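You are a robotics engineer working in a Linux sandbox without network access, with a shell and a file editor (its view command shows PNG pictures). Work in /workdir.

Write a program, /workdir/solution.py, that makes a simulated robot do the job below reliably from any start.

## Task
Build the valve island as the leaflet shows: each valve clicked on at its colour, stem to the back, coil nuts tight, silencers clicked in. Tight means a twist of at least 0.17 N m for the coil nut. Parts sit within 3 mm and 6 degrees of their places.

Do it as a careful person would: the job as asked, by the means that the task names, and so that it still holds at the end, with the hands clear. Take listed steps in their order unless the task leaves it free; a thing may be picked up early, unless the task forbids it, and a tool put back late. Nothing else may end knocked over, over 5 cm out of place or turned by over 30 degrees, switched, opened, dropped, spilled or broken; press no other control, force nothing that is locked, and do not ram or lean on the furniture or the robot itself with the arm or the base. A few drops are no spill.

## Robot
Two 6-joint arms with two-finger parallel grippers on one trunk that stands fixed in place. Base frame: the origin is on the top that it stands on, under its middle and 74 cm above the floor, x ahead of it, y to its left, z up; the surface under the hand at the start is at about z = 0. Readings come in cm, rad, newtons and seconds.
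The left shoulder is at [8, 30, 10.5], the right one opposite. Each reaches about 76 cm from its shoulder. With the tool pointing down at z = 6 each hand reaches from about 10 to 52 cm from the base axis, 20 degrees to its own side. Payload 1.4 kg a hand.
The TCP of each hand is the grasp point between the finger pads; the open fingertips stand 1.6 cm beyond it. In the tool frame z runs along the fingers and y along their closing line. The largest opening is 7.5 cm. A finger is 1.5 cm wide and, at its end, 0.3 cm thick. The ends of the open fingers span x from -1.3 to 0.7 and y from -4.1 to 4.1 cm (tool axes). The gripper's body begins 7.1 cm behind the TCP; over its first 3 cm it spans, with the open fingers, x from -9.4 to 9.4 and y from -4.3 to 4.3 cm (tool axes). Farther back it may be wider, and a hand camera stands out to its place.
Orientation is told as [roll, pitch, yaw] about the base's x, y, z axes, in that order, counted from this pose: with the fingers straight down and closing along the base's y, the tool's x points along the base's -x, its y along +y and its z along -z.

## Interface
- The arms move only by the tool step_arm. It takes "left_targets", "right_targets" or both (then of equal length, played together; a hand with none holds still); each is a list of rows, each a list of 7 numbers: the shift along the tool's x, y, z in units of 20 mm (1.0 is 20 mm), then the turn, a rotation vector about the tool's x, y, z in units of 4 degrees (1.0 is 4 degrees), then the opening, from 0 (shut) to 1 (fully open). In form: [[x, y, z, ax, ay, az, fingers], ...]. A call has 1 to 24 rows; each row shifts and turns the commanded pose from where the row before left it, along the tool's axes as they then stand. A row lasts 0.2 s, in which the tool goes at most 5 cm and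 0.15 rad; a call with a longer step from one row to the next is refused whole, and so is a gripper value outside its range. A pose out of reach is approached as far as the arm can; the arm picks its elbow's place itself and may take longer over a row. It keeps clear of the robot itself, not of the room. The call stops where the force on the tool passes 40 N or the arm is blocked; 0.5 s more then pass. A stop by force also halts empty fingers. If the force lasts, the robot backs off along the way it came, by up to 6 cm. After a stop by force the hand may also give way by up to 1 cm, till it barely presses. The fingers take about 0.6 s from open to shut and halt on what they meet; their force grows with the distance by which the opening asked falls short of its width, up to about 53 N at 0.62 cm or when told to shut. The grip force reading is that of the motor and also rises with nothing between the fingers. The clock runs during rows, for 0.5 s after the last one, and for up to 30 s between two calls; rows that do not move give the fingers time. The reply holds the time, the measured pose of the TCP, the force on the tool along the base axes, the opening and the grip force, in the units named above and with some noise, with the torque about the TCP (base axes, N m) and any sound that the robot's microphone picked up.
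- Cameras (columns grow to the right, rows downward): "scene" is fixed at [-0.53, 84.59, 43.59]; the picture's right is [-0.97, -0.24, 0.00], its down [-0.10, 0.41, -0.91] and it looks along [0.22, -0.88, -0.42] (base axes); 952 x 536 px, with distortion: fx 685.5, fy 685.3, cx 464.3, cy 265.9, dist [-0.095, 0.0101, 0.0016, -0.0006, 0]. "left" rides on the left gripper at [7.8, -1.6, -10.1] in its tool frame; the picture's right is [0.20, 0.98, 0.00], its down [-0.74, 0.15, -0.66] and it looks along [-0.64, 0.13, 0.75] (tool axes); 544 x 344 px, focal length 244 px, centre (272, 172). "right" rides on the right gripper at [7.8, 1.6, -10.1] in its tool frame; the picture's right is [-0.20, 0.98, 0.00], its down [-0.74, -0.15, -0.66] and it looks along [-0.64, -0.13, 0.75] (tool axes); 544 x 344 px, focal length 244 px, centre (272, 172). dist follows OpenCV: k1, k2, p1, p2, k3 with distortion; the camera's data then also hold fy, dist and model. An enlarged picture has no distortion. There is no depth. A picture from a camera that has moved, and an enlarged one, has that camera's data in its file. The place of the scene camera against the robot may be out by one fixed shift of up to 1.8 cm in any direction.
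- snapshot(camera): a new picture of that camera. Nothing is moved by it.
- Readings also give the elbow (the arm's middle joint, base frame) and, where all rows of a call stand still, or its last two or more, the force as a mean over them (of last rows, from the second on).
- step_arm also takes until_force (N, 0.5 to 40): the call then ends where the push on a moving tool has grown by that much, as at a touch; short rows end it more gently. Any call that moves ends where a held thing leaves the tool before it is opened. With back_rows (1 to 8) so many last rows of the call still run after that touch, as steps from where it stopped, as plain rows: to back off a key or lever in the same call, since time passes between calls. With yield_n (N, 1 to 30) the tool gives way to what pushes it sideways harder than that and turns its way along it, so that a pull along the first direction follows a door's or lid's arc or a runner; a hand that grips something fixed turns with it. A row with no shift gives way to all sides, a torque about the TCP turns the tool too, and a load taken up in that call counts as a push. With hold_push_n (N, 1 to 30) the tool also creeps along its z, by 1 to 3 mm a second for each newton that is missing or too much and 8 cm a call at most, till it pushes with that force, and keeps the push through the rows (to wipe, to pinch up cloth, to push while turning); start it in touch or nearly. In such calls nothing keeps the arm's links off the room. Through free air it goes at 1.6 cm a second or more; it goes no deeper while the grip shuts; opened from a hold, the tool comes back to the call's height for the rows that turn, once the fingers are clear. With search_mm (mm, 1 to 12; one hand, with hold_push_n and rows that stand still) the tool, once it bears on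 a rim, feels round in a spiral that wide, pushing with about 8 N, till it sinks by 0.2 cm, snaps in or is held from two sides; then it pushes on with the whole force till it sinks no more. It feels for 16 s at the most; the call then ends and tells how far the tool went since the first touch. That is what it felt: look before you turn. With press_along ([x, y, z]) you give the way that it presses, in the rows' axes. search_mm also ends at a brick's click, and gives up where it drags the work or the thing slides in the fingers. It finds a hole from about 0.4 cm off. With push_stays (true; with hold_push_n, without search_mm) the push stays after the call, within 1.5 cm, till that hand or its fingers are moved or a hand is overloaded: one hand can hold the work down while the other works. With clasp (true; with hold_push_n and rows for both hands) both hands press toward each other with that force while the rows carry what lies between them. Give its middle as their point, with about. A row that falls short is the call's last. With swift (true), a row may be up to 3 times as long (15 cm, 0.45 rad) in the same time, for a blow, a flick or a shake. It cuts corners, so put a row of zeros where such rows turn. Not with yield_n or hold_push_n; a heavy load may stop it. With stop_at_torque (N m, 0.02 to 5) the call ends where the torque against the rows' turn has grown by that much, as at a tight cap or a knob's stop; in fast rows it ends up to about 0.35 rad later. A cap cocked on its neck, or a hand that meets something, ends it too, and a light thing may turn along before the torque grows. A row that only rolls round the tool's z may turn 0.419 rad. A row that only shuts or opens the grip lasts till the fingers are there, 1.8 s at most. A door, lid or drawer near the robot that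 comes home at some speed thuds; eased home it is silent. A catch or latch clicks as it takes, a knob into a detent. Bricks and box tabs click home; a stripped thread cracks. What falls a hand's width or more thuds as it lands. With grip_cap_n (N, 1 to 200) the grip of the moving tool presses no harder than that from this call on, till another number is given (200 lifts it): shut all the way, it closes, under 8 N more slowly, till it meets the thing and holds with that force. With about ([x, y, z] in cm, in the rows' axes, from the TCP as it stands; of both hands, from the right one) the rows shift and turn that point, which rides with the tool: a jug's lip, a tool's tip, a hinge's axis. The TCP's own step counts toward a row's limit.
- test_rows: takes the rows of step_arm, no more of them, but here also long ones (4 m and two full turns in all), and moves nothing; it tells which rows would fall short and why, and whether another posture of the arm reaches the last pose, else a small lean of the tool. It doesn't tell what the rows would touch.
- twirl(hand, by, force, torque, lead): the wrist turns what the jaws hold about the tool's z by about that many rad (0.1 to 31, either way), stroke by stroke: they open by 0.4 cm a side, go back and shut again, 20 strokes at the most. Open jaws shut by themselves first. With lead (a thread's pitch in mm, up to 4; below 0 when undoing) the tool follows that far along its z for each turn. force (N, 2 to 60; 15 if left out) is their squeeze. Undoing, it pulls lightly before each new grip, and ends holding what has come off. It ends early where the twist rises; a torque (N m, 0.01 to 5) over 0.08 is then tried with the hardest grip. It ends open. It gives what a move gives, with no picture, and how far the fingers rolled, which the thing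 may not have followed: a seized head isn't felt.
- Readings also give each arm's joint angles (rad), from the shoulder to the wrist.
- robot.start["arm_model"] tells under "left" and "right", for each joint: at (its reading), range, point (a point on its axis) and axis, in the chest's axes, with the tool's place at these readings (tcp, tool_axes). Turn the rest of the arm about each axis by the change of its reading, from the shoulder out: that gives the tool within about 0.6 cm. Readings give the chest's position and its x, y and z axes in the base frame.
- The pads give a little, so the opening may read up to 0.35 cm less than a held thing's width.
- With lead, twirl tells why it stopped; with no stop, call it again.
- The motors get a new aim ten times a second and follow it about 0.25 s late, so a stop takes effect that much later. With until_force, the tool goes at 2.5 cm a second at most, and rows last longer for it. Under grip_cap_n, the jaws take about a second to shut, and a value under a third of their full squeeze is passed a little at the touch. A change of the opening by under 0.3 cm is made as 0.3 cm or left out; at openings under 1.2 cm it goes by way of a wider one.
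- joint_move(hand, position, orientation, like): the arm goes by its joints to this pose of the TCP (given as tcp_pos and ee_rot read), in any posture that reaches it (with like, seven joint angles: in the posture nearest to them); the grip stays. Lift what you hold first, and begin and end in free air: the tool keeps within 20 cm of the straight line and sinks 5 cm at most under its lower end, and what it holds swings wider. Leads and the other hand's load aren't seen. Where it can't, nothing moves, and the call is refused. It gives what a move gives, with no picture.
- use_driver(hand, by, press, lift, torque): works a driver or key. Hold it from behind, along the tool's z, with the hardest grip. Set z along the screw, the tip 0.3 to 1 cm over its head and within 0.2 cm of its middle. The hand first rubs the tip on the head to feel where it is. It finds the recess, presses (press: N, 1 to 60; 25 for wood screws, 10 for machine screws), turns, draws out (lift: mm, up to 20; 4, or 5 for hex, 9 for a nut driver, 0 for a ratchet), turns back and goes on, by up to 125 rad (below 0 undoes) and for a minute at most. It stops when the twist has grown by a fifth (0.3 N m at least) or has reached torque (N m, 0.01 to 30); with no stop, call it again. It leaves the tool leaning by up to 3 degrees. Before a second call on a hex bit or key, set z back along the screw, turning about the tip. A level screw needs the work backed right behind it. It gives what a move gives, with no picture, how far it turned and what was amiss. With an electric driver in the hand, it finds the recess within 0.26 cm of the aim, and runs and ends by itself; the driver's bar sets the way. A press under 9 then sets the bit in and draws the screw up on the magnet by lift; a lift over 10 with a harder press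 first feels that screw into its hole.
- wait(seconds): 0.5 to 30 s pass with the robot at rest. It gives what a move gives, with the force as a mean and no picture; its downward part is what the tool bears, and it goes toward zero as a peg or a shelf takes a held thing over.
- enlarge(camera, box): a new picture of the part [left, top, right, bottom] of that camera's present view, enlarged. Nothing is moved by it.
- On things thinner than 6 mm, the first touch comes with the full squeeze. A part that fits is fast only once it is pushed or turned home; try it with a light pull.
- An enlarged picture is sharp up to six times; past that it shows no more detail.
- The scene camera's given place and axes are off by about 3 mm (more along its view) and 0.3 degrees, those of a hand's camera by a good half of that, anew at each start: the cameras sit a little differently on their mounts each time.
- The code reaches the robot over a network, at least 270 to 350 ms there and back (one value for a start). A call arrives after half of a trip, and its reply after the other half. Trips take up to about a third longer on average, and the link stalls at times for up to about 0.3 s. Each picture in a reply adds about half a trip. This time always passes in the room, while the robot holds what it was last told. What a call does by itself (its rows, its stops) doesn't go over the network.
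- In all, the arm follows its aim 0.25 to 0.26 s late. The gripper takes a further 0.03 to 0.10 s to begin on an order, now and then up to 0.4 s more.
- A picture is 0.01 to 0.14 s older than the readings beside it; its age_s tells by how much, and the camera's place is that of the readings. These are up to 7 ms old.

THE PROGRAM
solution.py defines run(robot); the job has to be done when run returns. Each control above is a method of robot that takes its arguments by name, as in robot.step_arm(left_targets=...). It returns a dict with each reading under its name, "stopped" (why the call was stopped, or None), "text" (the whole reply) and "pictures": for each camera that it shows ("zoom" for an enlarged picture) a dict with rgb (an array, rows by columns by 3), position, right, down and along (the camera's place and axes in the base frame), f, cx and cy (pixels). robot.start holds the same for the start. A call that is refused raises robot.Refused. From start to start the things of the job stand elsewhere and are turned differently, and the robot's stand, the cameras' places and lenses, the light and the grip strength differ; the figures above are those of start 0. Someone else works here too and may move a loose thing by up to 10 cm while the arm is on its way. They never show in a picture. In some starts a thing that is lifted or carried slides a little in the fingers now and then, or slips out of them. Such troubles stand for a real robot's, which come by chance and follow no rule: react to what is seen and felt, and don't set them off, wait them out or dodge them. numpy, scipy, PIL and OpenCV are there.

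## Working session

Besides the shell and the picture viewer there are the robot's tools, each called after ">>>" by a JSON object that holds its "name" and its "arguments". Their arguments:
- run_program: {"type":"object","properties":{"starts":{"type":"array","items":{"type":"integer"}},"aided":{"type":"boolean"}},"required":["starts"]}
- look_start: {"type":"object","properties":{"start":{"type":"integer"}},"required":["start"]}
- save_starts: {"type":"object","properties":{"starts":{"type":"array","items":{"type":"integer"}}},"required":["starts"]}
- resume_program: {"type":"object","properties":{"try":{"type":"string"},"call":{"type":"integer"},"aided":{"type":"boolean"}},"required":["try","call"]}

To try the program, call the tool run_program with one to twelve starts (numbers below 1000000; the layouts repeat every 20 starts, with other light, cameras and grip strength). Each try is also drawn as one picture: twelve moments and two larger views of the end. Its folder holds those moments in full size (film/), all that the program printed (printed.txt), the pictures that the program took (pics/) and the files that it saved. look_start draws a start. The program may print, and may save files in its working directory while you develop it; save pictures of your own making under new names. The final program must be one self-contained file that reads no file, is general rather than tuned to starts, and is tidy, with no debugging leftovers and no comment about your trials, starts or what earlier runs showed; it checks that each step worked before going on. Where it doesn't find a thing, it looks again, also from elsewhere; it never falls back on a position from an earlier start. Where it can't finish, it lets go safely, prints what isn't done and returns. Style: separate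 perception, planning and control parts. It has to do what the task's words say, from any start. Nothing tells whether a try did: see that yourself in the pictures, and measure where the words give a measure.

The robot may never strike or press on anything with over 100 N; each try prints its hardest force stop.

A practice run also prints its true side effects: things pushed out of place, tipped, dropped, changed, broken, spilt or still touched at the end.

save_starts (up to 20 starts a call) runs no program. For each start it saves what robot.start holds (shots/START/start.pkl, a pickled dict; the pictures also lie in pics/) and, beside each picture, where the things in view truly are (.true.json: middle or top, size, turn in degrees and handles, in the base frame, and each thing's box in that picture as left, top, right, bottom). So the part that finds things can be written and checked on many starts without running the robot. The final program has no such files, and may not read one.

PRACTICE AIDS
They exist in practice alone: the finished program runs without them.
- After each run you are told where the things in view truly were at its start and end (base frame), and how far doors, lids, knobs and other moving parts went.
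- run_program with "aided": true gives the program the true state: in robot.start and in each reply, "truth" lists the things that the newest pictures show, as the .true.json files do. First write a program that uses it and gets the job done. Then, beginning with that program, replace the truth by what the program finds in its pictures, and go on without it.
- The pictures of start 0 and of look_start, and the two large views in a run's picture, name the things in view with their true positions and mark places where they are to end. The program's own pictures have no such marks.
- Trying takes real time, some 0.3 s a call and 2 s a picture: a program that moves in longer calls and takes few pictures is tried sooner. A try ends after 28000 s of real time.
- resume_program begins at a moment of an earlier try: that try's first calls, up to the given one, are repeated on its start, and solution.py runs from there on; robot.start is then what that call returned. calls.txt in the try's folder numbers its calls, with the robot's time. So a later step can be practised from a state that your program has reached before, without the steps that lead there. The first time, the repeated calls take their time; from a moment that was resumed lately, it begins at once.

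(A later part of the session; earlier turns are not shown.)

```bash
cd /workdir; cat src/k_job.py src/i_skills.py
```

```text
# ======================================================================================
# The job
# ======================================================================================

PATIENCE = 8


class Job:
    """Takes the leaflet's steps in their order, and tries each again after trouble."""

    def __init__(self, robot):
        self.robot, self.fitter = robot, Fitter(robot)
        self.scene, self.attempt = self.fitter.scene, 0

    def steps(self):
        """Each kind of part with the seats that it goes on."""
        valves = [(VALVES[colour], (y,)) for colour, y in zip(self.scene.colours, STATIONS)]
        return [(GASKET, STATIONS), *valves, (COIL, STATIONS), (NUT, STATIONS), (SILENCER, PORTS)]

    def open_seats(self, kind, seats):
        return [y for y in seats if not any(p.kind is kind and p.seat == y and p.tight for p in self.scene.parts)]

    def undone(self):
        """What is left to do, in words."""
        if self.scene.colours is None:
            return ["everything"]
        return ["%d x %s" % (len(left), kind.name) for kind, seats in self.steps() if (left := self.open_seats(kind, seats))]

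    def persist(self, action, *arguments):
        """Does something, and after trouble recovers and does it again."""
        for self.attempt in range(PATIENCE):
            try:
                if self.attempt:
                    self.fitter.recover()
                return action(*arguments)
            except (Trouble, self.robot.Refused) as trouble:
                log("TROUBLE", trouble)  #dev
                reason = str(trouble)
        raise Trouble(reason)

    def survey(self):
        self.fitter.survey(0.15 if self.attempt else 0.0)

    def next_move(self, kind, goals):
        """Has a hand take a part, unless one is held, and tells where that part goes."""
        fitter, scene = self.fitter, self.scene
        move = None
        if fitter.held is None:
            if not scene.loose(kind) or kind in scene.last_seen:
                fitter.find(kind)
            for coil in scene.loose(kind) if kind is COIL else ():
                fitter.read_label(coil)
            move = plan_move(scene, scene.loose(kind), goals, fitter.random, np.clip(self.attempt - 1, 0, 3))
            if move is None:
                fitter.look_round(scene.loose(kind))
                raise Trouble("no %s can be gripped" % kind.name)
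            fitter.take(move)
            move = adapted(scene, move)
        move = move or plan_held(scene, fitter.held, fitter.arm.hand, fitter.arm.width, goals, fitter.random)
        if move is None:
            fitter.lay_down()
            raise Trouble("the %s cannot be mounted from its grip" % kind.name)
        return move

    def install(self, kind, seats):
        """Gets one more part of a kind onto one of the seats, by way of the table if it must be gripped anew."""
        fitter, parts = self.fitter, self.scene.parts
        for _ in range(6):
            started = [p for p in parts if p.kind is kind and p.mounted and not p.tight]
            if started:
                return fitter.tighten(started[0])
            move = self.next_move(kind, [seat_of(self.scene, kind, y) for y in seats])
            if not move.place.final:
                fitter.set_down(move)
                continue
            fitter.mount(move)
            if move.part.tight:
                return None
        raise Trouble("the %s cannot be brought to its seat" % kind.name)

    def build(self):
        """Builds the island. Returns the faults that a last look at it shows."""
        self.persist(self.survey)
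        save_state(self.fitter, "survey")  #dev
        for kind, seats in self.steps():
            while left := self.open_seats(kind, seats):
                self.persist(self.install, kind, left)
                save_state(self.fitter, "p%d" % sum(p.mounted for p in self.scene.parts))  #dev
        return self.persist(self.fitter.review)

    def withdraw(self):
        """Lays down what is held, and takes the hands clear."""
        if self.fitter.held is not None:
            self.fitter.recover()
        if self.fitter.held is not None:
            self.fitter.lay_down()
        self.fitter.park()


def run(robot):
    job = Job(robot)
    try:
        faults = job.build()
    except Trouble as trouble:
        faults = [str(trouble)]
    try:
        job.persist(job.withdraw)
    except Trouble as trouble:
        faults.append("the hands are not clear: %s" % trouble)
    faults += ["not mounted: " + left for left in job.undone()]
    print("Not done: " + "; ".join(faults) if faults else "The valve island is built.")


# ======================================================================================
# Control: looking, travelling, taking and setting down
# ======================================================================================

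SURVEY = np.array([[0.5, -0.3, 1.9, 1.4, 2.3, -1.8], [0.5, 0, 1.7, 1.3, 1.1, 1.8], [0.2, 0, 1.7, 1.3, 0.9, 1.6],
                   [0, -0.3, 1.9, 1.4, 1.2, 1.3], [-0.5, 0, 1.5, 1.3, 1.3, 1.3], [-0.6, -0.1, 1.7, 1.4, 1.1, 1.8]])
RISEN = np.array([0, 0, 1.55, 1.35, 1.57, 0])
TRAVEL_SPEED, SHUT, EMPTY = 3.5, 0.4, 0.7
FIRM_GRIP, SOFT_GRIP = 200, 14


class Worker:
    """The two arms with their cameras. One arm works at a time; the other is parked."""

    def __init__(self, robot):
        self.robot, self.calibration = robot, Calibration(robot.start)
        self.scene, self.random = Scene(self.calibration), np.random.default_rng(0)
        self.arms = {hand: Arm(robot, hand, self.calibration) for hand in HANDS}
        self.lenses = {hand: lens_of(robot.start["pictures"][hand]) for hand in HANDS}
        self.arm, self.balance, self.held = self.arms[HANDS[0]], {}, None

    def room(self, without=None):
        return Room(self.scene, self.arm.hand, {hand: arm.q for hand, arm in self.arms.items()}, without)

    def shoot(self, points=None):
        """Takes a picture; if points are given, one that is enlarged round them."""
        hand = self.arm.hand
        if points is None:
            picture = self.robot.snapshot(camera=hand)["pictures"][hand]
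        else:
            box = zoom_box(self.lenses[hand], moved(inverse(self.calibration.camera(hand, self.arm.q)), points))
            picture = self.robot.enlarge(camera=hand, box=box)["pictures"]["zoom"]
        shot = Shot(picture, hand, self.arm.width, self.calibration, self.balance.get(hand))
        if points is None:
            self.balance[hand] = shot.view.balance
        keep(shot, picture)  #dev
        return shot

    def use(self, hand):
        if hand != self.arm.hand:
            self.park()
            self.arm = self.arms[hand]

    def park(self):
        if np.abs(self.arm.q - PARKED).max() > 0.1:
            self.travel(PARKED)

    def travel(self, q, opening=None):
        """Takes the arm to a posture by a free route."""
        arm = self.arm
        load = None if self.held is None else moved(self.held.grip, self.held.kind.shape.skin)
        arm.get_in_step()
        arm.trim = np.eye(4)
        path = self.room().route(arm.q, q, max(arm.width, opening or 0), load)
        if path is None:
            raise Trouble("no free route")
        if opening is not None:
            arm.opening = opening
        arm.follow(path, TRAVEL_SPEED, rest=1, test=True)

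    def hover(self, hand, tool, rise, opening=None):
        """Takes a hand to a height above a tool pose."""
        self.use(hand)
        self.travel(self.calibration.leaning_posture(hand, shifted(tool, rise * Z)), opening)

    def rise(self, height):
        self.arm.line(shifted(self.arm.pose, height * Z), 1.0, rest=1, free=False)

    def look_at(self, points, distance, normals=None):
        """Takes a picture of points from the best viewpoint of either hand. Returns None if there is none."""
        views = []
        for hand, arm in self.arms.items():
            room = Room(self.scene, hand, dict.fromkeys(HANDS, PARKED))
            views.append((*room.viewpoint(arm.q, points, distance, self.random, normals), hand))
        _, q, hand = max(views, key=lambda view: view[0])
        if q is None:
            return None
        self.use(hand)
        self.travel(q, SHUT)
        shot = self.shoot()
        self.scene.sight_manifold(shot)
        return shot

    def _tour(self, postures, via):
        """Takes a picture in each posture; the arm comes and goes by way of another, and ends parked."""
        self.arm.opening = SHUT
        self.arm.get_in_step()
        self.arm.follow(via[None], TRAVEL_SPEED)
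        for q in postures:
            self.arm.follow(q[None], TRAVEL_SPEED, rest=1)
            yield self.shoot()
        self.arm.follow(np.array([via, PARKED]), TRAVEL_SPEED)

    def survey(self, jitter=0.0):
        """Looks over the table with both hands, calibrates them on the manifold and finds the parts."""
        scene, shots = self.scene, {}
        for hand, self.arm in self.arms.items():
            shots[hand] = list(self._tour(SURVEY + jitter * self.random.uniform(-1, 1, SURVEY.shape), RISEN))
        found = [hand for hand in HANDS if scene.find_manifold(shots[hand])]
        if not found:
            raise Trouble("the manifold was not found")
        for shot in sum((shots[hand] for hand in found), []):
            if shot.sighted is None:
                scene.sight_manifold(shot)
        for hand in sorted(HANDS, key=found.count):
            self.arm = self.arms[hand]
            for shot in self._tour(manifold_views(scene, hand), READY):
                shots[hand].append(shot)
                if hand in found:
                    scene.sight_manifold(shot)
                elif scene.find_manifold([shot]):
                    found.append(hand)
        shots = sum((shots[hand] for hand in found), [])
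        log("survey", found, [s.sighted is not None for s in shots])  #dev
        scene.search(shots, [GASKET])
        scene.find_rack(shots)
        for _ in range(2):
            scene.search(shots)
        scene.carve(shots)

    def find(self, kind):
        """Looks for a part that is missing, from ever new places."""
        scene, missing, shots = self.scene, self.scene.missing(kind), []
        near, fallen = scene.last_seen.pop(kind, (None, False))
        for place in search_places(scene, near):
            shot = self.look_at(place + CROSS * (7, 7, 0), 25)
            if shot is not None:
                shots = [shot] + shots[:2]
                scene.search(shots, [kind], near, fallen)
                log("find", kind.name, place, missing, scene.missing(kind))  #dev
                if scene.missing(kind) < missing:
                    scene.carve(shots)
                    return
        scene.last_seen[kind] = (near, True)
        raise Trouble("a %s was not found" % kind.name)

    def look_round(self, parts):
        """Looks again at parts and at the room round them, from two places each."""
        for part in parts:
            shots = [self.look_at(part.middle + CROSS * (4, 4, 0), 20, np.array([unit(Z + way)])) for way in (
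                self.random.uniform(-1, 1, 3) * (1, 1, 0) * np.array([[1], [-1]]))]
            self.scene.search(list(filter(None, shots)))
            self.scene.carve(filter(None, shots))
            self.locate(part)

    def read_label(self, coil):
        """Looks at the sides of a coil until it is plain which of them has the label."""
        for _ in range(6):
            if coil.label_known:
                return
            sides = coil.pose @ spins(4)[coil.label >= min(-1.5, coil.label.max() - 1.2)]
            shot = self.look_at((sides @ (-1.41, 0, COIL_HEIGHT / 2, 1))[:, :3], 15, -sides[:, :3, 0])
            if shot is not None:
                self.locate(coil)
            log("label", coil.label, math.degrees(math.atan2(coil.pose[1, 0], coil.pose[0, 0])) - 90, truth_of(coil))  #dev
        if not coil.label_known:
            raise Trouble("the label of a coil was not found")

    def locate(self, part):
        """Finds the pose of a part that lies under the hand."""
        shape = part.kind.shape
        shot = self.shoot(moved(part.pose, shape.middle + (shape.reach + 1.5) * CROSS))
        others = self.scene.surroundings(shot, part)
        fit = fit_part(shot, shape, part.pose, resting_doubt(part.pose, 0.4, 6 * DEG), others)
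        show(shot, fit, part.kind.name)  #dev
        if fit.quality < GOOD_PART:
            log("locate failed %.2f %.2f" % (fit.quality, fit.share), part.middle, truth_of(part))  #dev
            self.scene.forget(part, part.middle, part.mishaps > 0)
            raise Trouble("the %s is not where it was" % part.kind.name)
        part.pose, part.quality = fit.pose, fit.quality
        if part.kind is COIL:
            part.weigh_label(shot, others)

    def _opening(self, part, tool, width):
        """The widest opening for which there is room round a grasp."""
        room, q = self.room(part), self.calibration.posture(self.arm.hand, tool)[None]
        openings = np.minimum(width + np.array([2.0, 1.5, 1.1, LEAST_GAP]), FULL_OPENING)
        return next((opening for opening in openings if room.around(q, opening)[0, 0] > 0.35), openings[-1])

    def take(self, move):
        """Goes over a part, makes sure of where it is, grips it and lifts it."""
        self.use(move.hand)
        arm, part = self.arm, move.part
        rise, grasp = rise_over(part.kind, part.pose), inverse(part.pose) @ move.tool
        self.hover(move.hand, move.tool, rise, self._opening(part, move.tool, move.width))
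        self.locate(part)
        tool = nearest_tool(part.kind, part.pose, inverse(grasp), move.tool)
        log("take", part.kind.name, move.hand, "shift", (tool - move.tool)[:3, 3], "tilt %d" % math.degrees(math.acos(-tool[2, 2])), "open %.1f" % arm.opening, "q %.2f" % part.quality, truth_of(part), "->", move.place.y)  #dev
        if separation(tool, move.tool)[0] > 0.8 or separation(tool, move.tool)[1] > 12 * DEG:
            raise Trouble("the %s has moved" % part.kind.name)
        arm.line(shifted(tool, rise * Z))
        arm.line(tool, 1.0, rest=1, test=True)
        arm.settle(tool, 0.15, tries=3)
        miss = (arm.pose - tool)[:3, 3]
        arm.fingers(0, SOFT_GRIP if part.kind is GASKET else FIRM_GRIP)
        log("  at grasp", miss, "width", arm.width, move.width, arm.reply[arm.hand + "_grasp_force"])  #dev
        if abs(arm.width - move.width + 0.1) > 0.4:
            part.mishaps += 1
            raise Trouble("the %s was not gripped well" % part.kind.name)
        part.grip, self.held = inverse(grasp), part
        self.rise(rise)
        self.see_grip()

    def see_grip(self, shot=None):
        """Measures how the held part sits in the fingers."""
        part = self.held
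        if self.arm.width < EMPTY:
            raise Trouble("the %s has slipped out" % part.kind.name)
        shot = shot or self.shoot(moved(self.arm.pose @ part.grip, part.kind.shape.middle + 1.3 * part.kind.shape.reach * CROSS))
        part.grip = self.scene.fit_held(shot, part)

    def release(self, pose, rise):
        """Lets go of the held part, which then lies at a pose, and rises."""
        arm, part = self.arm, self.held
        opening = min(self._opening(part, arm.pose, arm.width), arm.width + 1.5)
        part.pose, part.grip, self.held = pose, None, None
        arm.relax()
        arm.fingers(opening)
        self.rise(rise)

    def set_down(self, move):
        self.hover(move.hand, move.put, move.place.rise)
        self.see_grip()
        tool = nearest_tool(self.held.kind, move.place.pose, self.held.grip, move.put)
        self.arm.line(shifted(tool, -0.15 * Z), 0.8, rest=1, free=False)
        self.release(move.place.pose, move.place.rise)

    def lay_down(self):
        """Gets rid of the held part without dropping it."""
        move = plan_lay_down(self.scene, self.held, self.arm.hand, self.arm.pose, self.random)
        if move is None:
            raise Trouble("there is no room to lay the %s down" % self.held.kind.name)
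        self.set_down(move)
        self.scene.forget(move.part, move.part.middle, True)

    def recover(self):
        """After trouble: notes a part that has slipped out, frees empty fingers and gets into free air."""
        arm, part = self.arm, self.held
        if part is not None:
            arm.fingers(0)
            if arm.width < EMPTY:
                self.held = None
                self.scene.forget(part, moved(arm.pose @ part.grip, part.kind.body), True)
        elif arm.opening < SHUT:
            arm.fingers(arm.width + 1.2)
        if self.room().clearance(arm.q, arm.width)[0] < ROUTE_CLEARANCE:
            self._back_off()
        arm.get_in_step()

    def _back_off(self):
        """Rises into free air; also to a side, if the robot itself is in the way."""
        for aside in (0 * X, X, -X, Y, -Y):
            with contextlib.suppress(Trouble):
                self.arm.line(shifted(self.arm.pose, 4 * Z + 2.5 * aside), 1.0, rest=1, free=False, test=True)
                return
```

```bash
cd /workdir; cat src/h_control.py src/b_models.py
```

```text
# ======================================================================================
# Control: moving an arm whose joints are soft and have friction
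# ======================================================================================


class Trouble(Exception):
    """A step did not go as planned."""


class Friction:
    """How far each joint's aim leads it at rest: a bias, plus a band in the direction that it last moved."""

    BANDS = np.array([0.005, 0.016, 0.017, 0.018, 0.011, 0.013])

    def __init__(self):
        self.state = np.c_[np.zeros(6), self.BANDS]
        self.covariance = np.array([np.diag([0.3 * b, 0.3 * b]) ** 2 for b in self.BANDS])

    def lead(self, sides):
        return self.state[:, 0] + sides * self.state[:, 1]

    def side(self, lead):
        return np.clip((lead - self.state[:, 0]) / self.state[:, 1], -1, 1)

    def learn(self, lead, sides, sliding, travel):
        for j, band in enumerate(self.BANDS):
            change = min(travel, 0.5) + 0.01
            P = self.covariance[j] + change * np.diag([0.4 * band, 0.2 * band]) ** 2
            row = np.array([1, sides[j]])
            miss = lead[j] - row @ self.state[j]
            if abs(sides[j]) == 1 and (sliding[j] or miss * sides[j] > 0):
                gain = P @ row / (row @ P @ row + 0.0007 ** 2)
                self.state[j] += gain * miss
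                P = P - np.outer(gain, row @ P)
            self.state[j, 1] = np.clip(self.state[j, 1], 0.4 * band, 2 * band)
            self.covariance[j] = P


class Arm:
    """One arm. Postures are readings of the joints; poses are true poses, as far as they are known."""

    def __init__(self, robot, hand, calibration):
        self.robot, self.hand, self.calibration = robot, hand, calibration
        self.chain, self.friction = calibration.chains[hand], Friction()
        self.opening, self.clicked, self.in_step = FULL_OPENING, False, True
        self.aim, self.trim = read_pose(robot.start, hand), np.eye(4)
        self._read(robot.start)

    def _read(self, reply):
        self.reply = reply
        self.q = self.chain.backward(read_pose(reply, self.hand))
        self.width, self.twist = reply[self.hand + "_width"], reply[self.hand + "_torque"][2]
        self.clicked = self.clicked or "snap" in reply["text"] or "click" in reply["text"]

    @property
    def pose(self):
        return self.trim @ self.calibration.tool(self.hand, self.q)

    def posture(self, T):
        return self.calibration.leaning_posture(self.hand, inverse(self.trim) @ T)

    def trim_by(self, shot):
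        """Takes the tool's pose from a shot, for as long as the hand stays near."""
        self.trim = shot.tool @ inverse(self.calibration.tool(self.hand, shot.q))

    def _rows(self, aims):
        """The rows that lead from the commanded pose through others."""
        steps = [to_step(inverse(before) @ after) for before, after in zip([self.aim, *aims], aims)]
        return {self.hand + "_targets": [
            [*(step[:3] / 2).tolist(), *(step[3:] / (4 * DEG)).tolist(), self.opening / FULL_OPENING] for step in steps]}

    def _play(self, aims, **options):
        """Plays commanded poses, one row each."""
        for first in range(0, len(aims), 24):
            part = aims[first:first + 24]
            reply = self.robot.step_arm(**self._rows(part), **options)
            self._read(reply)
            self.aim = part[-1]
            if reply["stopped"] or "out of reach" in reply["text"]:
                self.aim, self.in_step = self.chain.forward(self.q), False
                if "would meet" in reply["text"]:
                    self.chain.barred.append(self.q)
                raise Trouble("the %s arm was stopped: %s" % (self.hand, reply["stopped"] or "out of reach"))

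    def _test(self, aims):
        """Asks the robot whether commanded poses keep clear of itself, and notes the first that does not."""
        aims = aims[::-1][::len(aims) // 24 + 1][::-1]
        short = re.search(r"row (\d+): the arm would meet", self.robot.test_rows(**self._rows(aims))["text"])
        if short:
            self.chain.barred.append(self.chain.backward(aims[int(short[1]) - 1]))
            raise Trouble("the %s arm would meet the robot" % self.hand)

    def get_in_step(self):
        """Makes the commanded pose known again, after a stop has changed it. The hand must be in free air."""
        if not self.in_step:
            position, orientation = self.reply[self.hand + "_tcp_pos"], self.reply[self.hand + "_ee_rot"]
            aim = read_pose(self.reply, self.hand)
            try:
                self._read(self.robot.joint_move(hand=self.hand, position=position, orientation=orientation))
            except self.robot.Refused:
                return
            self.aim, self.in_step = aim, True

    def _aims(self, postures):
        """Commanded poses for joint aims, with no step longer than a row may be."""
        aims = [self.aim]
        for T in self.chain.forward(np.clip(postures, self.chain.limits[:, 0] + 0.003, self.chain.limits[:, 1] - 0.003)):
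            distance, angle = separation(aims[-1], T)
            count = int(max(distance / 4.6, angle / 0.14)) + 1
            aims += [between(aims[-1], T, k / count) for k in range(1, count + 1)]
        return aims[1:]

    def follow(self, path, speed, rest=0, free=True, test=False):
        """Goes through postures at a speed in cm a row, with the aims leading by the joints' friction.

        Rest is a number of still rows at the end; free tells that the hand touches nothing; test has the way tried first.
        """
        start, lead = self.q, self.chain.backward(self.aim) - self.q
        path = eased(self.chain, np.vstack([start, path]), speed)
        sides, anchor, aims = 0.7 * self.friction.side(lead), start, []
        for q in path:
            moving = np.abs(q - anchor) > 0.0006
            sides, anchor = np.where(moving, np.sign(q - anchor), sides), np.where(moving, q, anchor)
            aims.append(q + self.friction.lead(sides))
        aims = self._aims(np.array(aims))
        if test:
            self._test(aims)
        self._play(aims + aims[-1:] * rest)
        if free and self.in_step:
            travel = np.abs(np.diff(np.vstack([start, path]), axis=0)).sum(0)
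            sliding = ((self.q - start) * sides > 0.001) | (travel > 0.1)
            self.friction.learn(self.chain.backward(self.aim) - self.q, sides, sliding, travel.max())

    def line(self, T, speed=1.5, **options):
        """Goes straight to a pose."""
        start = self.pose
        self.follow(self.posture([between(start, T, s) for s in np.linspace(0, 1, 7)[1:]]), speed, **options)

    def settle(self, T, within, tries, vertical=0.3):
        """Works the tool to a pose that is near, in pulses that just overcome the joints' friction.

        A miss in height counts by the share that vertical gives.
        """
        for _ in range(tries):
            start, error, way = self.q, self.posture(T) - self.q, T[:3, 3] - self.pose[:3, 3]
            if np.linalg.norm(way * (1, 1, vertical)) < within and np.abs(error[3:]).max() < 0.012:
                return
            slope = self.chain.slope(start, np.zeros(3))
            error[3:] *= np.abs(error[3:]) > 0.008
            error[:3] = np.linalg.solve(slope[:3].T, way - error[3:] @ slope[3:])
            error[:3] *= np.abs(error[:3]) * np.linalg.norm(slope[:3], axis=1) > 0.02
            sides = np.sign(error)
            pulse = start + 0.7 * error + self.friction.lead(sides)
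            self._play(self._aims(np.array([pulse] * 3 + [start + error + self.friction.lead(0)])))
            self.friction.learn(pulse - self.q, sides, (self.q - start) * sides > 0.001, 0.03)

    def press(self, T, force, point, rows=4):
        """Aims at a pose, and beyond it so far that a point of the tool presses with a force."""
        q = self.posture(T)
        push = self.chain.wind_up(q, force, point)
        aim = q + push + self.friction.lead(np.clip(push / 0.005, -1, 1))
        aims = self._aims(np.linspace(self.chain.backward(self.aim), aim, rows + 1)[1:])
        self._play(aims + aims[-1:])

    def relax(self):
        """Lets the joints' aims rest where the joints are."""
        aims = np.linspace(self.chain.backward(self.aim), self.q + self.friction.lead(0), 4)[1:]
        self._play(self._aims(aims))

    def fingers(self, opening, force=None):
        self.opening = float(np.clip(opening, 0, FULL_OPENING))
        options = {} if force is None else {"grip_cap_n": force}
        self._play([self.aim] * 2, **options)


def eased(chain, path, speed):
    """Postures along a path, one a row, that start and end gently."""
    share = np.linspace(0, len(path) - 1, 8 * len(path))
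    fine = np.array([np.interp(share, np.arange(len(path)), column) for column in path.T]).T
    steps = np.maximum(np.linalg.norm(np.diff(chain.forward(fine)[:, :3, 3], axis=0), axis=1),
                       25 * np.linalg.norm(np.diff(fine, axis=0), axis=1))
    along = np.r_[0, np.cumsum(steps + 1e-9)]
    count = int(along[-1] / speed) + min(4, 1 + int(2 * along[-1] / speed))
    pace = np.minimum(np.minimum(np.arange(count) + 1.5, count - np.arange(count)), 4)
    marks = np.cumsum(pace) / pace.sum() * along[-1]
    return np.array([np.interp(marks, along, column) for column in fine.T]).T


# ======================================================================================
# Models of the things. Each has its origin at the middle of its foot, z up and x to the back.
# ======================================================================================

COLOURS = ("red", "yellow", "blue")
STATIONS = (5.8, 0.0, -5.8)
PORTS = (10.85, -10.85)
DECK = 2.6
PIN_PITCH, PIN_HEIGHT = 2.1, 1.2
GASKET_HEIGHT = 0.4
VALVE_HEIGHT, STEM_X, STEM_TOP = 3.0, 1.0, 6.7
VALVE_TOP = DECK + GASKET_HEIGHT + VALVE_HEIGHT
COIL_HEIGHT, NUT_HEIGHT = 2.8, 1.3
SPIGOT, SILENCER_HEIGHT = 1.4, 5.0
POSTS, POST_TOP = (6.0, 0.0, -6.0), 1.4
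SOCKETS, SOCKET_FLOOR = (-12.0, -17.0), 0.4
LEAFLET_SLOPE = 1.9
FINGER_TIP, FULL_OPENING = 1.6, 7.5


def manifold_shape(colours):
    solids = [box("metal", (-3.6, 3.6), (-12.4, 12.4), (0, DECK)),
              box("metal", (-1.6, 1.6), (-14.4, 14.4), (0, 0.4), weight=0),
              cylinder("any", (-3.6, PORTS[0], 1.5), 0.8, 2.0, -X, weight=0)]
    solids += [cylinder("steel", (0, y, 0.4), 0.6, 0.6, weight=0) for y in (13.5, -13.5)]
    marks = [disc("any", (0, y, DECK), 0.65) for y in PORTS]
    for y, colour in zip(STATIONS, colours):
        solids += [cylinder("steel", (x, y, DECK), 0.25, PIN_HEIGHT, weight=0) for x in (-PIN_PITCH, PIN_PITCH)]
        marks += [disc("any", (x, y, DECK), 0.3) for x in (-1, 0, 1)]
        marks += [box(colour, (-3.61, -3.0), (y - 1.5, y + 1.5), (1.1, DECK + 0.01))]
    return Shape(solids, marks)


def valve_shape(colour):
    solids = [box(colour, (-2.8, 2.8), (-1.6, 1.6), (1.0, VALVE_HEIGHT), bevel=0.05),
              box("metal", (-2.8, 2.8), (-1.6, 1.6), (0, 1.0), bevel=0.05),
              cylinder("steel", (STEM_X, 0, VALVE_HEIGHT), 0.45, 2.7, rims=()),
              cylinder("steel", (STEM_X, 0, STEM_TOP - 1), 0.4, 1, rims=(0.97,))]
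    for y in (0.8, -0.8):
        solids += [cylinder("any", (-2.0, y, VALVE_HEIGHT), 0.48, 0.35, weight=0),
                   cylinder("any", (-2.0, y, VALVE_HEIGHT + 0.35), 0.42, 0.43, side="black", rims=(1,))]
    return Shape(solids)


def finger_shape(sign):
    """A finger in the tool's frame, with its pad at y = 0."""
    tip = [(x, sign * y, z) for x, y, z in (
        (0.6, 0, 1.6), (0.6, 0.25, 1.6), (-0.7, 0, 1.6), (-0.7, 0.25, 1.6),
        (0.65, 0, -0.7), (0.65, 0.75, -0.7), (-2.7, 0, -0.7), (-2.7, 0.75, -0.7))]
    blade = tip[4:] + [(x, sign * y, z) for x, y, z in (
        (0.7, 0.3, -6.0), (0.7, 2.3, -6.0), (-5.6, 0.3, -4.0), (-5.6, 1.7, -4.0), (-6, 0.3, -6.0), (-6, 2.3, -6.0))]
    root = [(x, sign * y, z) for y in (0.3, 2.3) for x, z in (
        (0.7, -6.0), (0.7, -7.2), (-5.6, -4.0), (-9.4, -5.6), (-9.4, -7.2))]
    return Shape([polytope("finger", corners) for corners in (tip, blade, root)])


TABLE = Shape([box("mat", (-30, 90), (-120, 120), (-5, 0), weight=0)])
TRUNK = Shape([cylinder("any", (0, 0, 0), 5.2, 7), cylinder("any", (0, 0, 0), 3.7, 60, unit(Z - 0.25 * X))])
ARM_BASE = Shape([box("any", (-3.5, 3.5), (-10.3, 10.3), (0, 8.3))])
RACK = Shape([box("white", (-2.4, 2.4), (-9.5, 9.5), (0, 0.6)), box("white", (-2.4, 2.4), (-19.5, -9.5), (0, 1.8))]
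             + [box("white", (-1.8, 1.8), (y - 0.8, y + 0.8), (0.6, POST_TOP), weight=0) for y in POSTS],
             [disc("any", (0, y, 1.8), 0.6) for y in SOCKETS])
FINGERS = {sign: finger_shape(sign) for sign in (1, -1)}
PALM = Shape([box("finger", (-9.4, 0.8), (-4.3, 4.3), (-9.4, -6.4)),
              box("finger", (-9.3, -7.0), (-2.0, 2.0), (-11.4, -9.4)),
              cylinder("finger", (-4.4, 0, -21), 3.0, 11.6)])


def hand_bodies(tool, width):
    return [(PALM, tool)] + [(FINGERS[s], tool @ frame(Y * s * width / 2)) for s in (1, -1)]


def spins(count):
    return np.array([turned(Z * 2 * math.pi * k / count) for k in range(count)])


# Where a part belongs on the manifold: x and z, how far above that it first meets its guides, from how far above
# it is let go, the most that the tool may lean, and the push in N that takes it home.
Seat = collections.namedtuple("Seat", "x z entry drop tilt push")


class Kind:
    """A sort of part.

    ways: the turns after which it can rest, each with the yaw after which it looks the same again
    usual: how many of these ways occur unless it has fallen
    alike: the turns about its own z that change nothing
    pinches: where it can be gripped: point, closing axis, width, how far the fingertips may pass the point,
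        and how far they may be off to a side
    stored: its height above the table where the rack holds it
    """

    def __init__(self, name, colour, shape, ways, usual, alike, pinches, seat, stored=None):
        self.name, self.colour, self.shape, self.usual, self.stored = name, colour, shape, usual, stored
        self.alike, self.pinches, self.seat = spins(alike), pinches, seat
        self.round = alike > 4
        self.body = shape.solids[0].middle
        self.rests = [(self._resting(turn), period) for turn, period in ways]

    def seated(self, y, above=0.0):
        """Its pose on the manifold at a station or port."""
        return frame((self.seat.x, y, self.seat.z + above))

    def _resting(self, turn):
        R = rotation(turn)
        return frame(np.r_[-(R @ self.body)[:2], -(self.shape.corners @ R.T)[:, 2].min()], R)


FULL, HALF, QUARTER, UPRIGHT = 2 * math.pi, math.pi, math.pi / 2, np.zeros(3)
GASKET = Kind("gasket", "black",
              Shape([box("black", (-2.8, 2.8), (-1.5, 1.5), (0, GASKET_HEIGHT))],
                    [disc("any", (x, 0, GASKET_HEIGHT), 0.3, weight=0.3) for x in (-PIN_PITCH, -1, 0, 1, PIN_PITCH)]),
              [(UPRIGHT, HALF)], 1, 2, [((0, 0, 0.2), Y, 3.0, (0.1, 0.4), 0)],
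              Seat(0, DECK, PIN_HEIGHT, 0.55, 0.45, 0), stored=POST_TOP)
VALVES = {colour: Kind(colour + " valve", colour, valve_shape(colour),
                       [(UPRIGHT, FULL), (X * QUARTER, FULL), (-X * QUARTER, FULL), (Y * QUARTER, FULL), (-Y * QUARTER, FULL)],
                       3, 1, [((0, 0, 1.6), Y, 3.2, (0.6, 1.1), 0), ((0, 0, 1.5), X, 5.6, (0.2, 0.6, 1.1), 0.7)],
                       Seat(0, DECK + GASKET_HEIGHT, PIN_HEIGHT - GASKET_HEIGHT, 0, 0.3, 33))
          for colour in COLOURS}
COIL = Kind("coil", "black",
            Shape([box("black plastic", (-1.4, 1.4), (-1.4, 1.4), (0, COIL_HEIGHT))],
                  [disc("hole", (0, 0, COIL_HEIGHT), 0.56, weight=0.4), disc("hole", (0, 0, 0), 0.56, -Z, weight=0.4),
                   box("any", (-1.41, 1.41), (-1.1, 1.1), (0.95, 1.85), weight=0),
                   box("any", (-1.1, 1.1), (-1.41, 1.41), (0.95, 1.85), weight=0)]),
            [(UPRIGHT, QUARTER), (X * QUARTER, HALF)], 1, 1,
            [((0, 0, 1.4), axis, 2.8, (0.3, 0.9), 0.6) for axis in (X, Y)],
            Seat(STEM_X, VALVE_TOP, STEM_TOP - VALVE_HEIGHT, 0, 0.3, 0))
NUT = Kind("coil nut", "brass",
           Shape([cylinder("polished brass", (0, 0, 0.1), 1.22, NUT_HEIGHT - 0.2, side="knurl", rims=(0,)),
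                  cylinder("polished brass", (0, 0, 0), 1.125, NUT_HEIGHT, rims=(1,))],
                 [disc("any", (0, 0, NUT_HEIGHT), 0.48)]),
           [(UPRIGHT, 0), (X * QUARTER, HALF)], 1, 24, [((0, 0, 0.65), Y, 2.4, (0.1, 0.35), 0)],
           Seat(STEM_X, VALVE_TOP + COIL_HEIGHT, STEM_TOP - VALVE_HEIGHT - COIL_HEIGHT, 0, 0.15, 0))
SILENCER = Kind("silencer", "orange",
                Shape([cylinder("sinter", (0, 0, SPIGOT + 0.57), 0.9, SILENCER_HEIGHT - SPIGOT - 0.77),
                       cylinder("sinter", (0, 0, SILENCER_HEIGHT - 0.2), 0.7, 0.199, rims=(1,), weight=0.5),
                       cylinder("black", (0, 0, SPIGOT), 0.95, 0.57, rims=(0,)), cylinder("black", (0, 0, 0), 0.5, SPIGOT)]),
                [(UPRIGHT, 0), (Y * QUARTER, FULL), (Y * HALF, 0)], 2, 36,
                [((0, 0, 3.5), Y, 1.8, (0.5, 1.1), 0), ((0, 0, 2.5), Z, 5.0, (0.2, 0.6), 0.4)],
                Seat(0, DECK - SPIGOT, SPIGOT, 0, 0.95, 33), stored=SOCKET_FLOOR)
NEEDED = {GASKET: 3, **{kind: 1 for kind in VALVES.values()}, COIL: 3, NUT: 3, SILENCER: 2}
```

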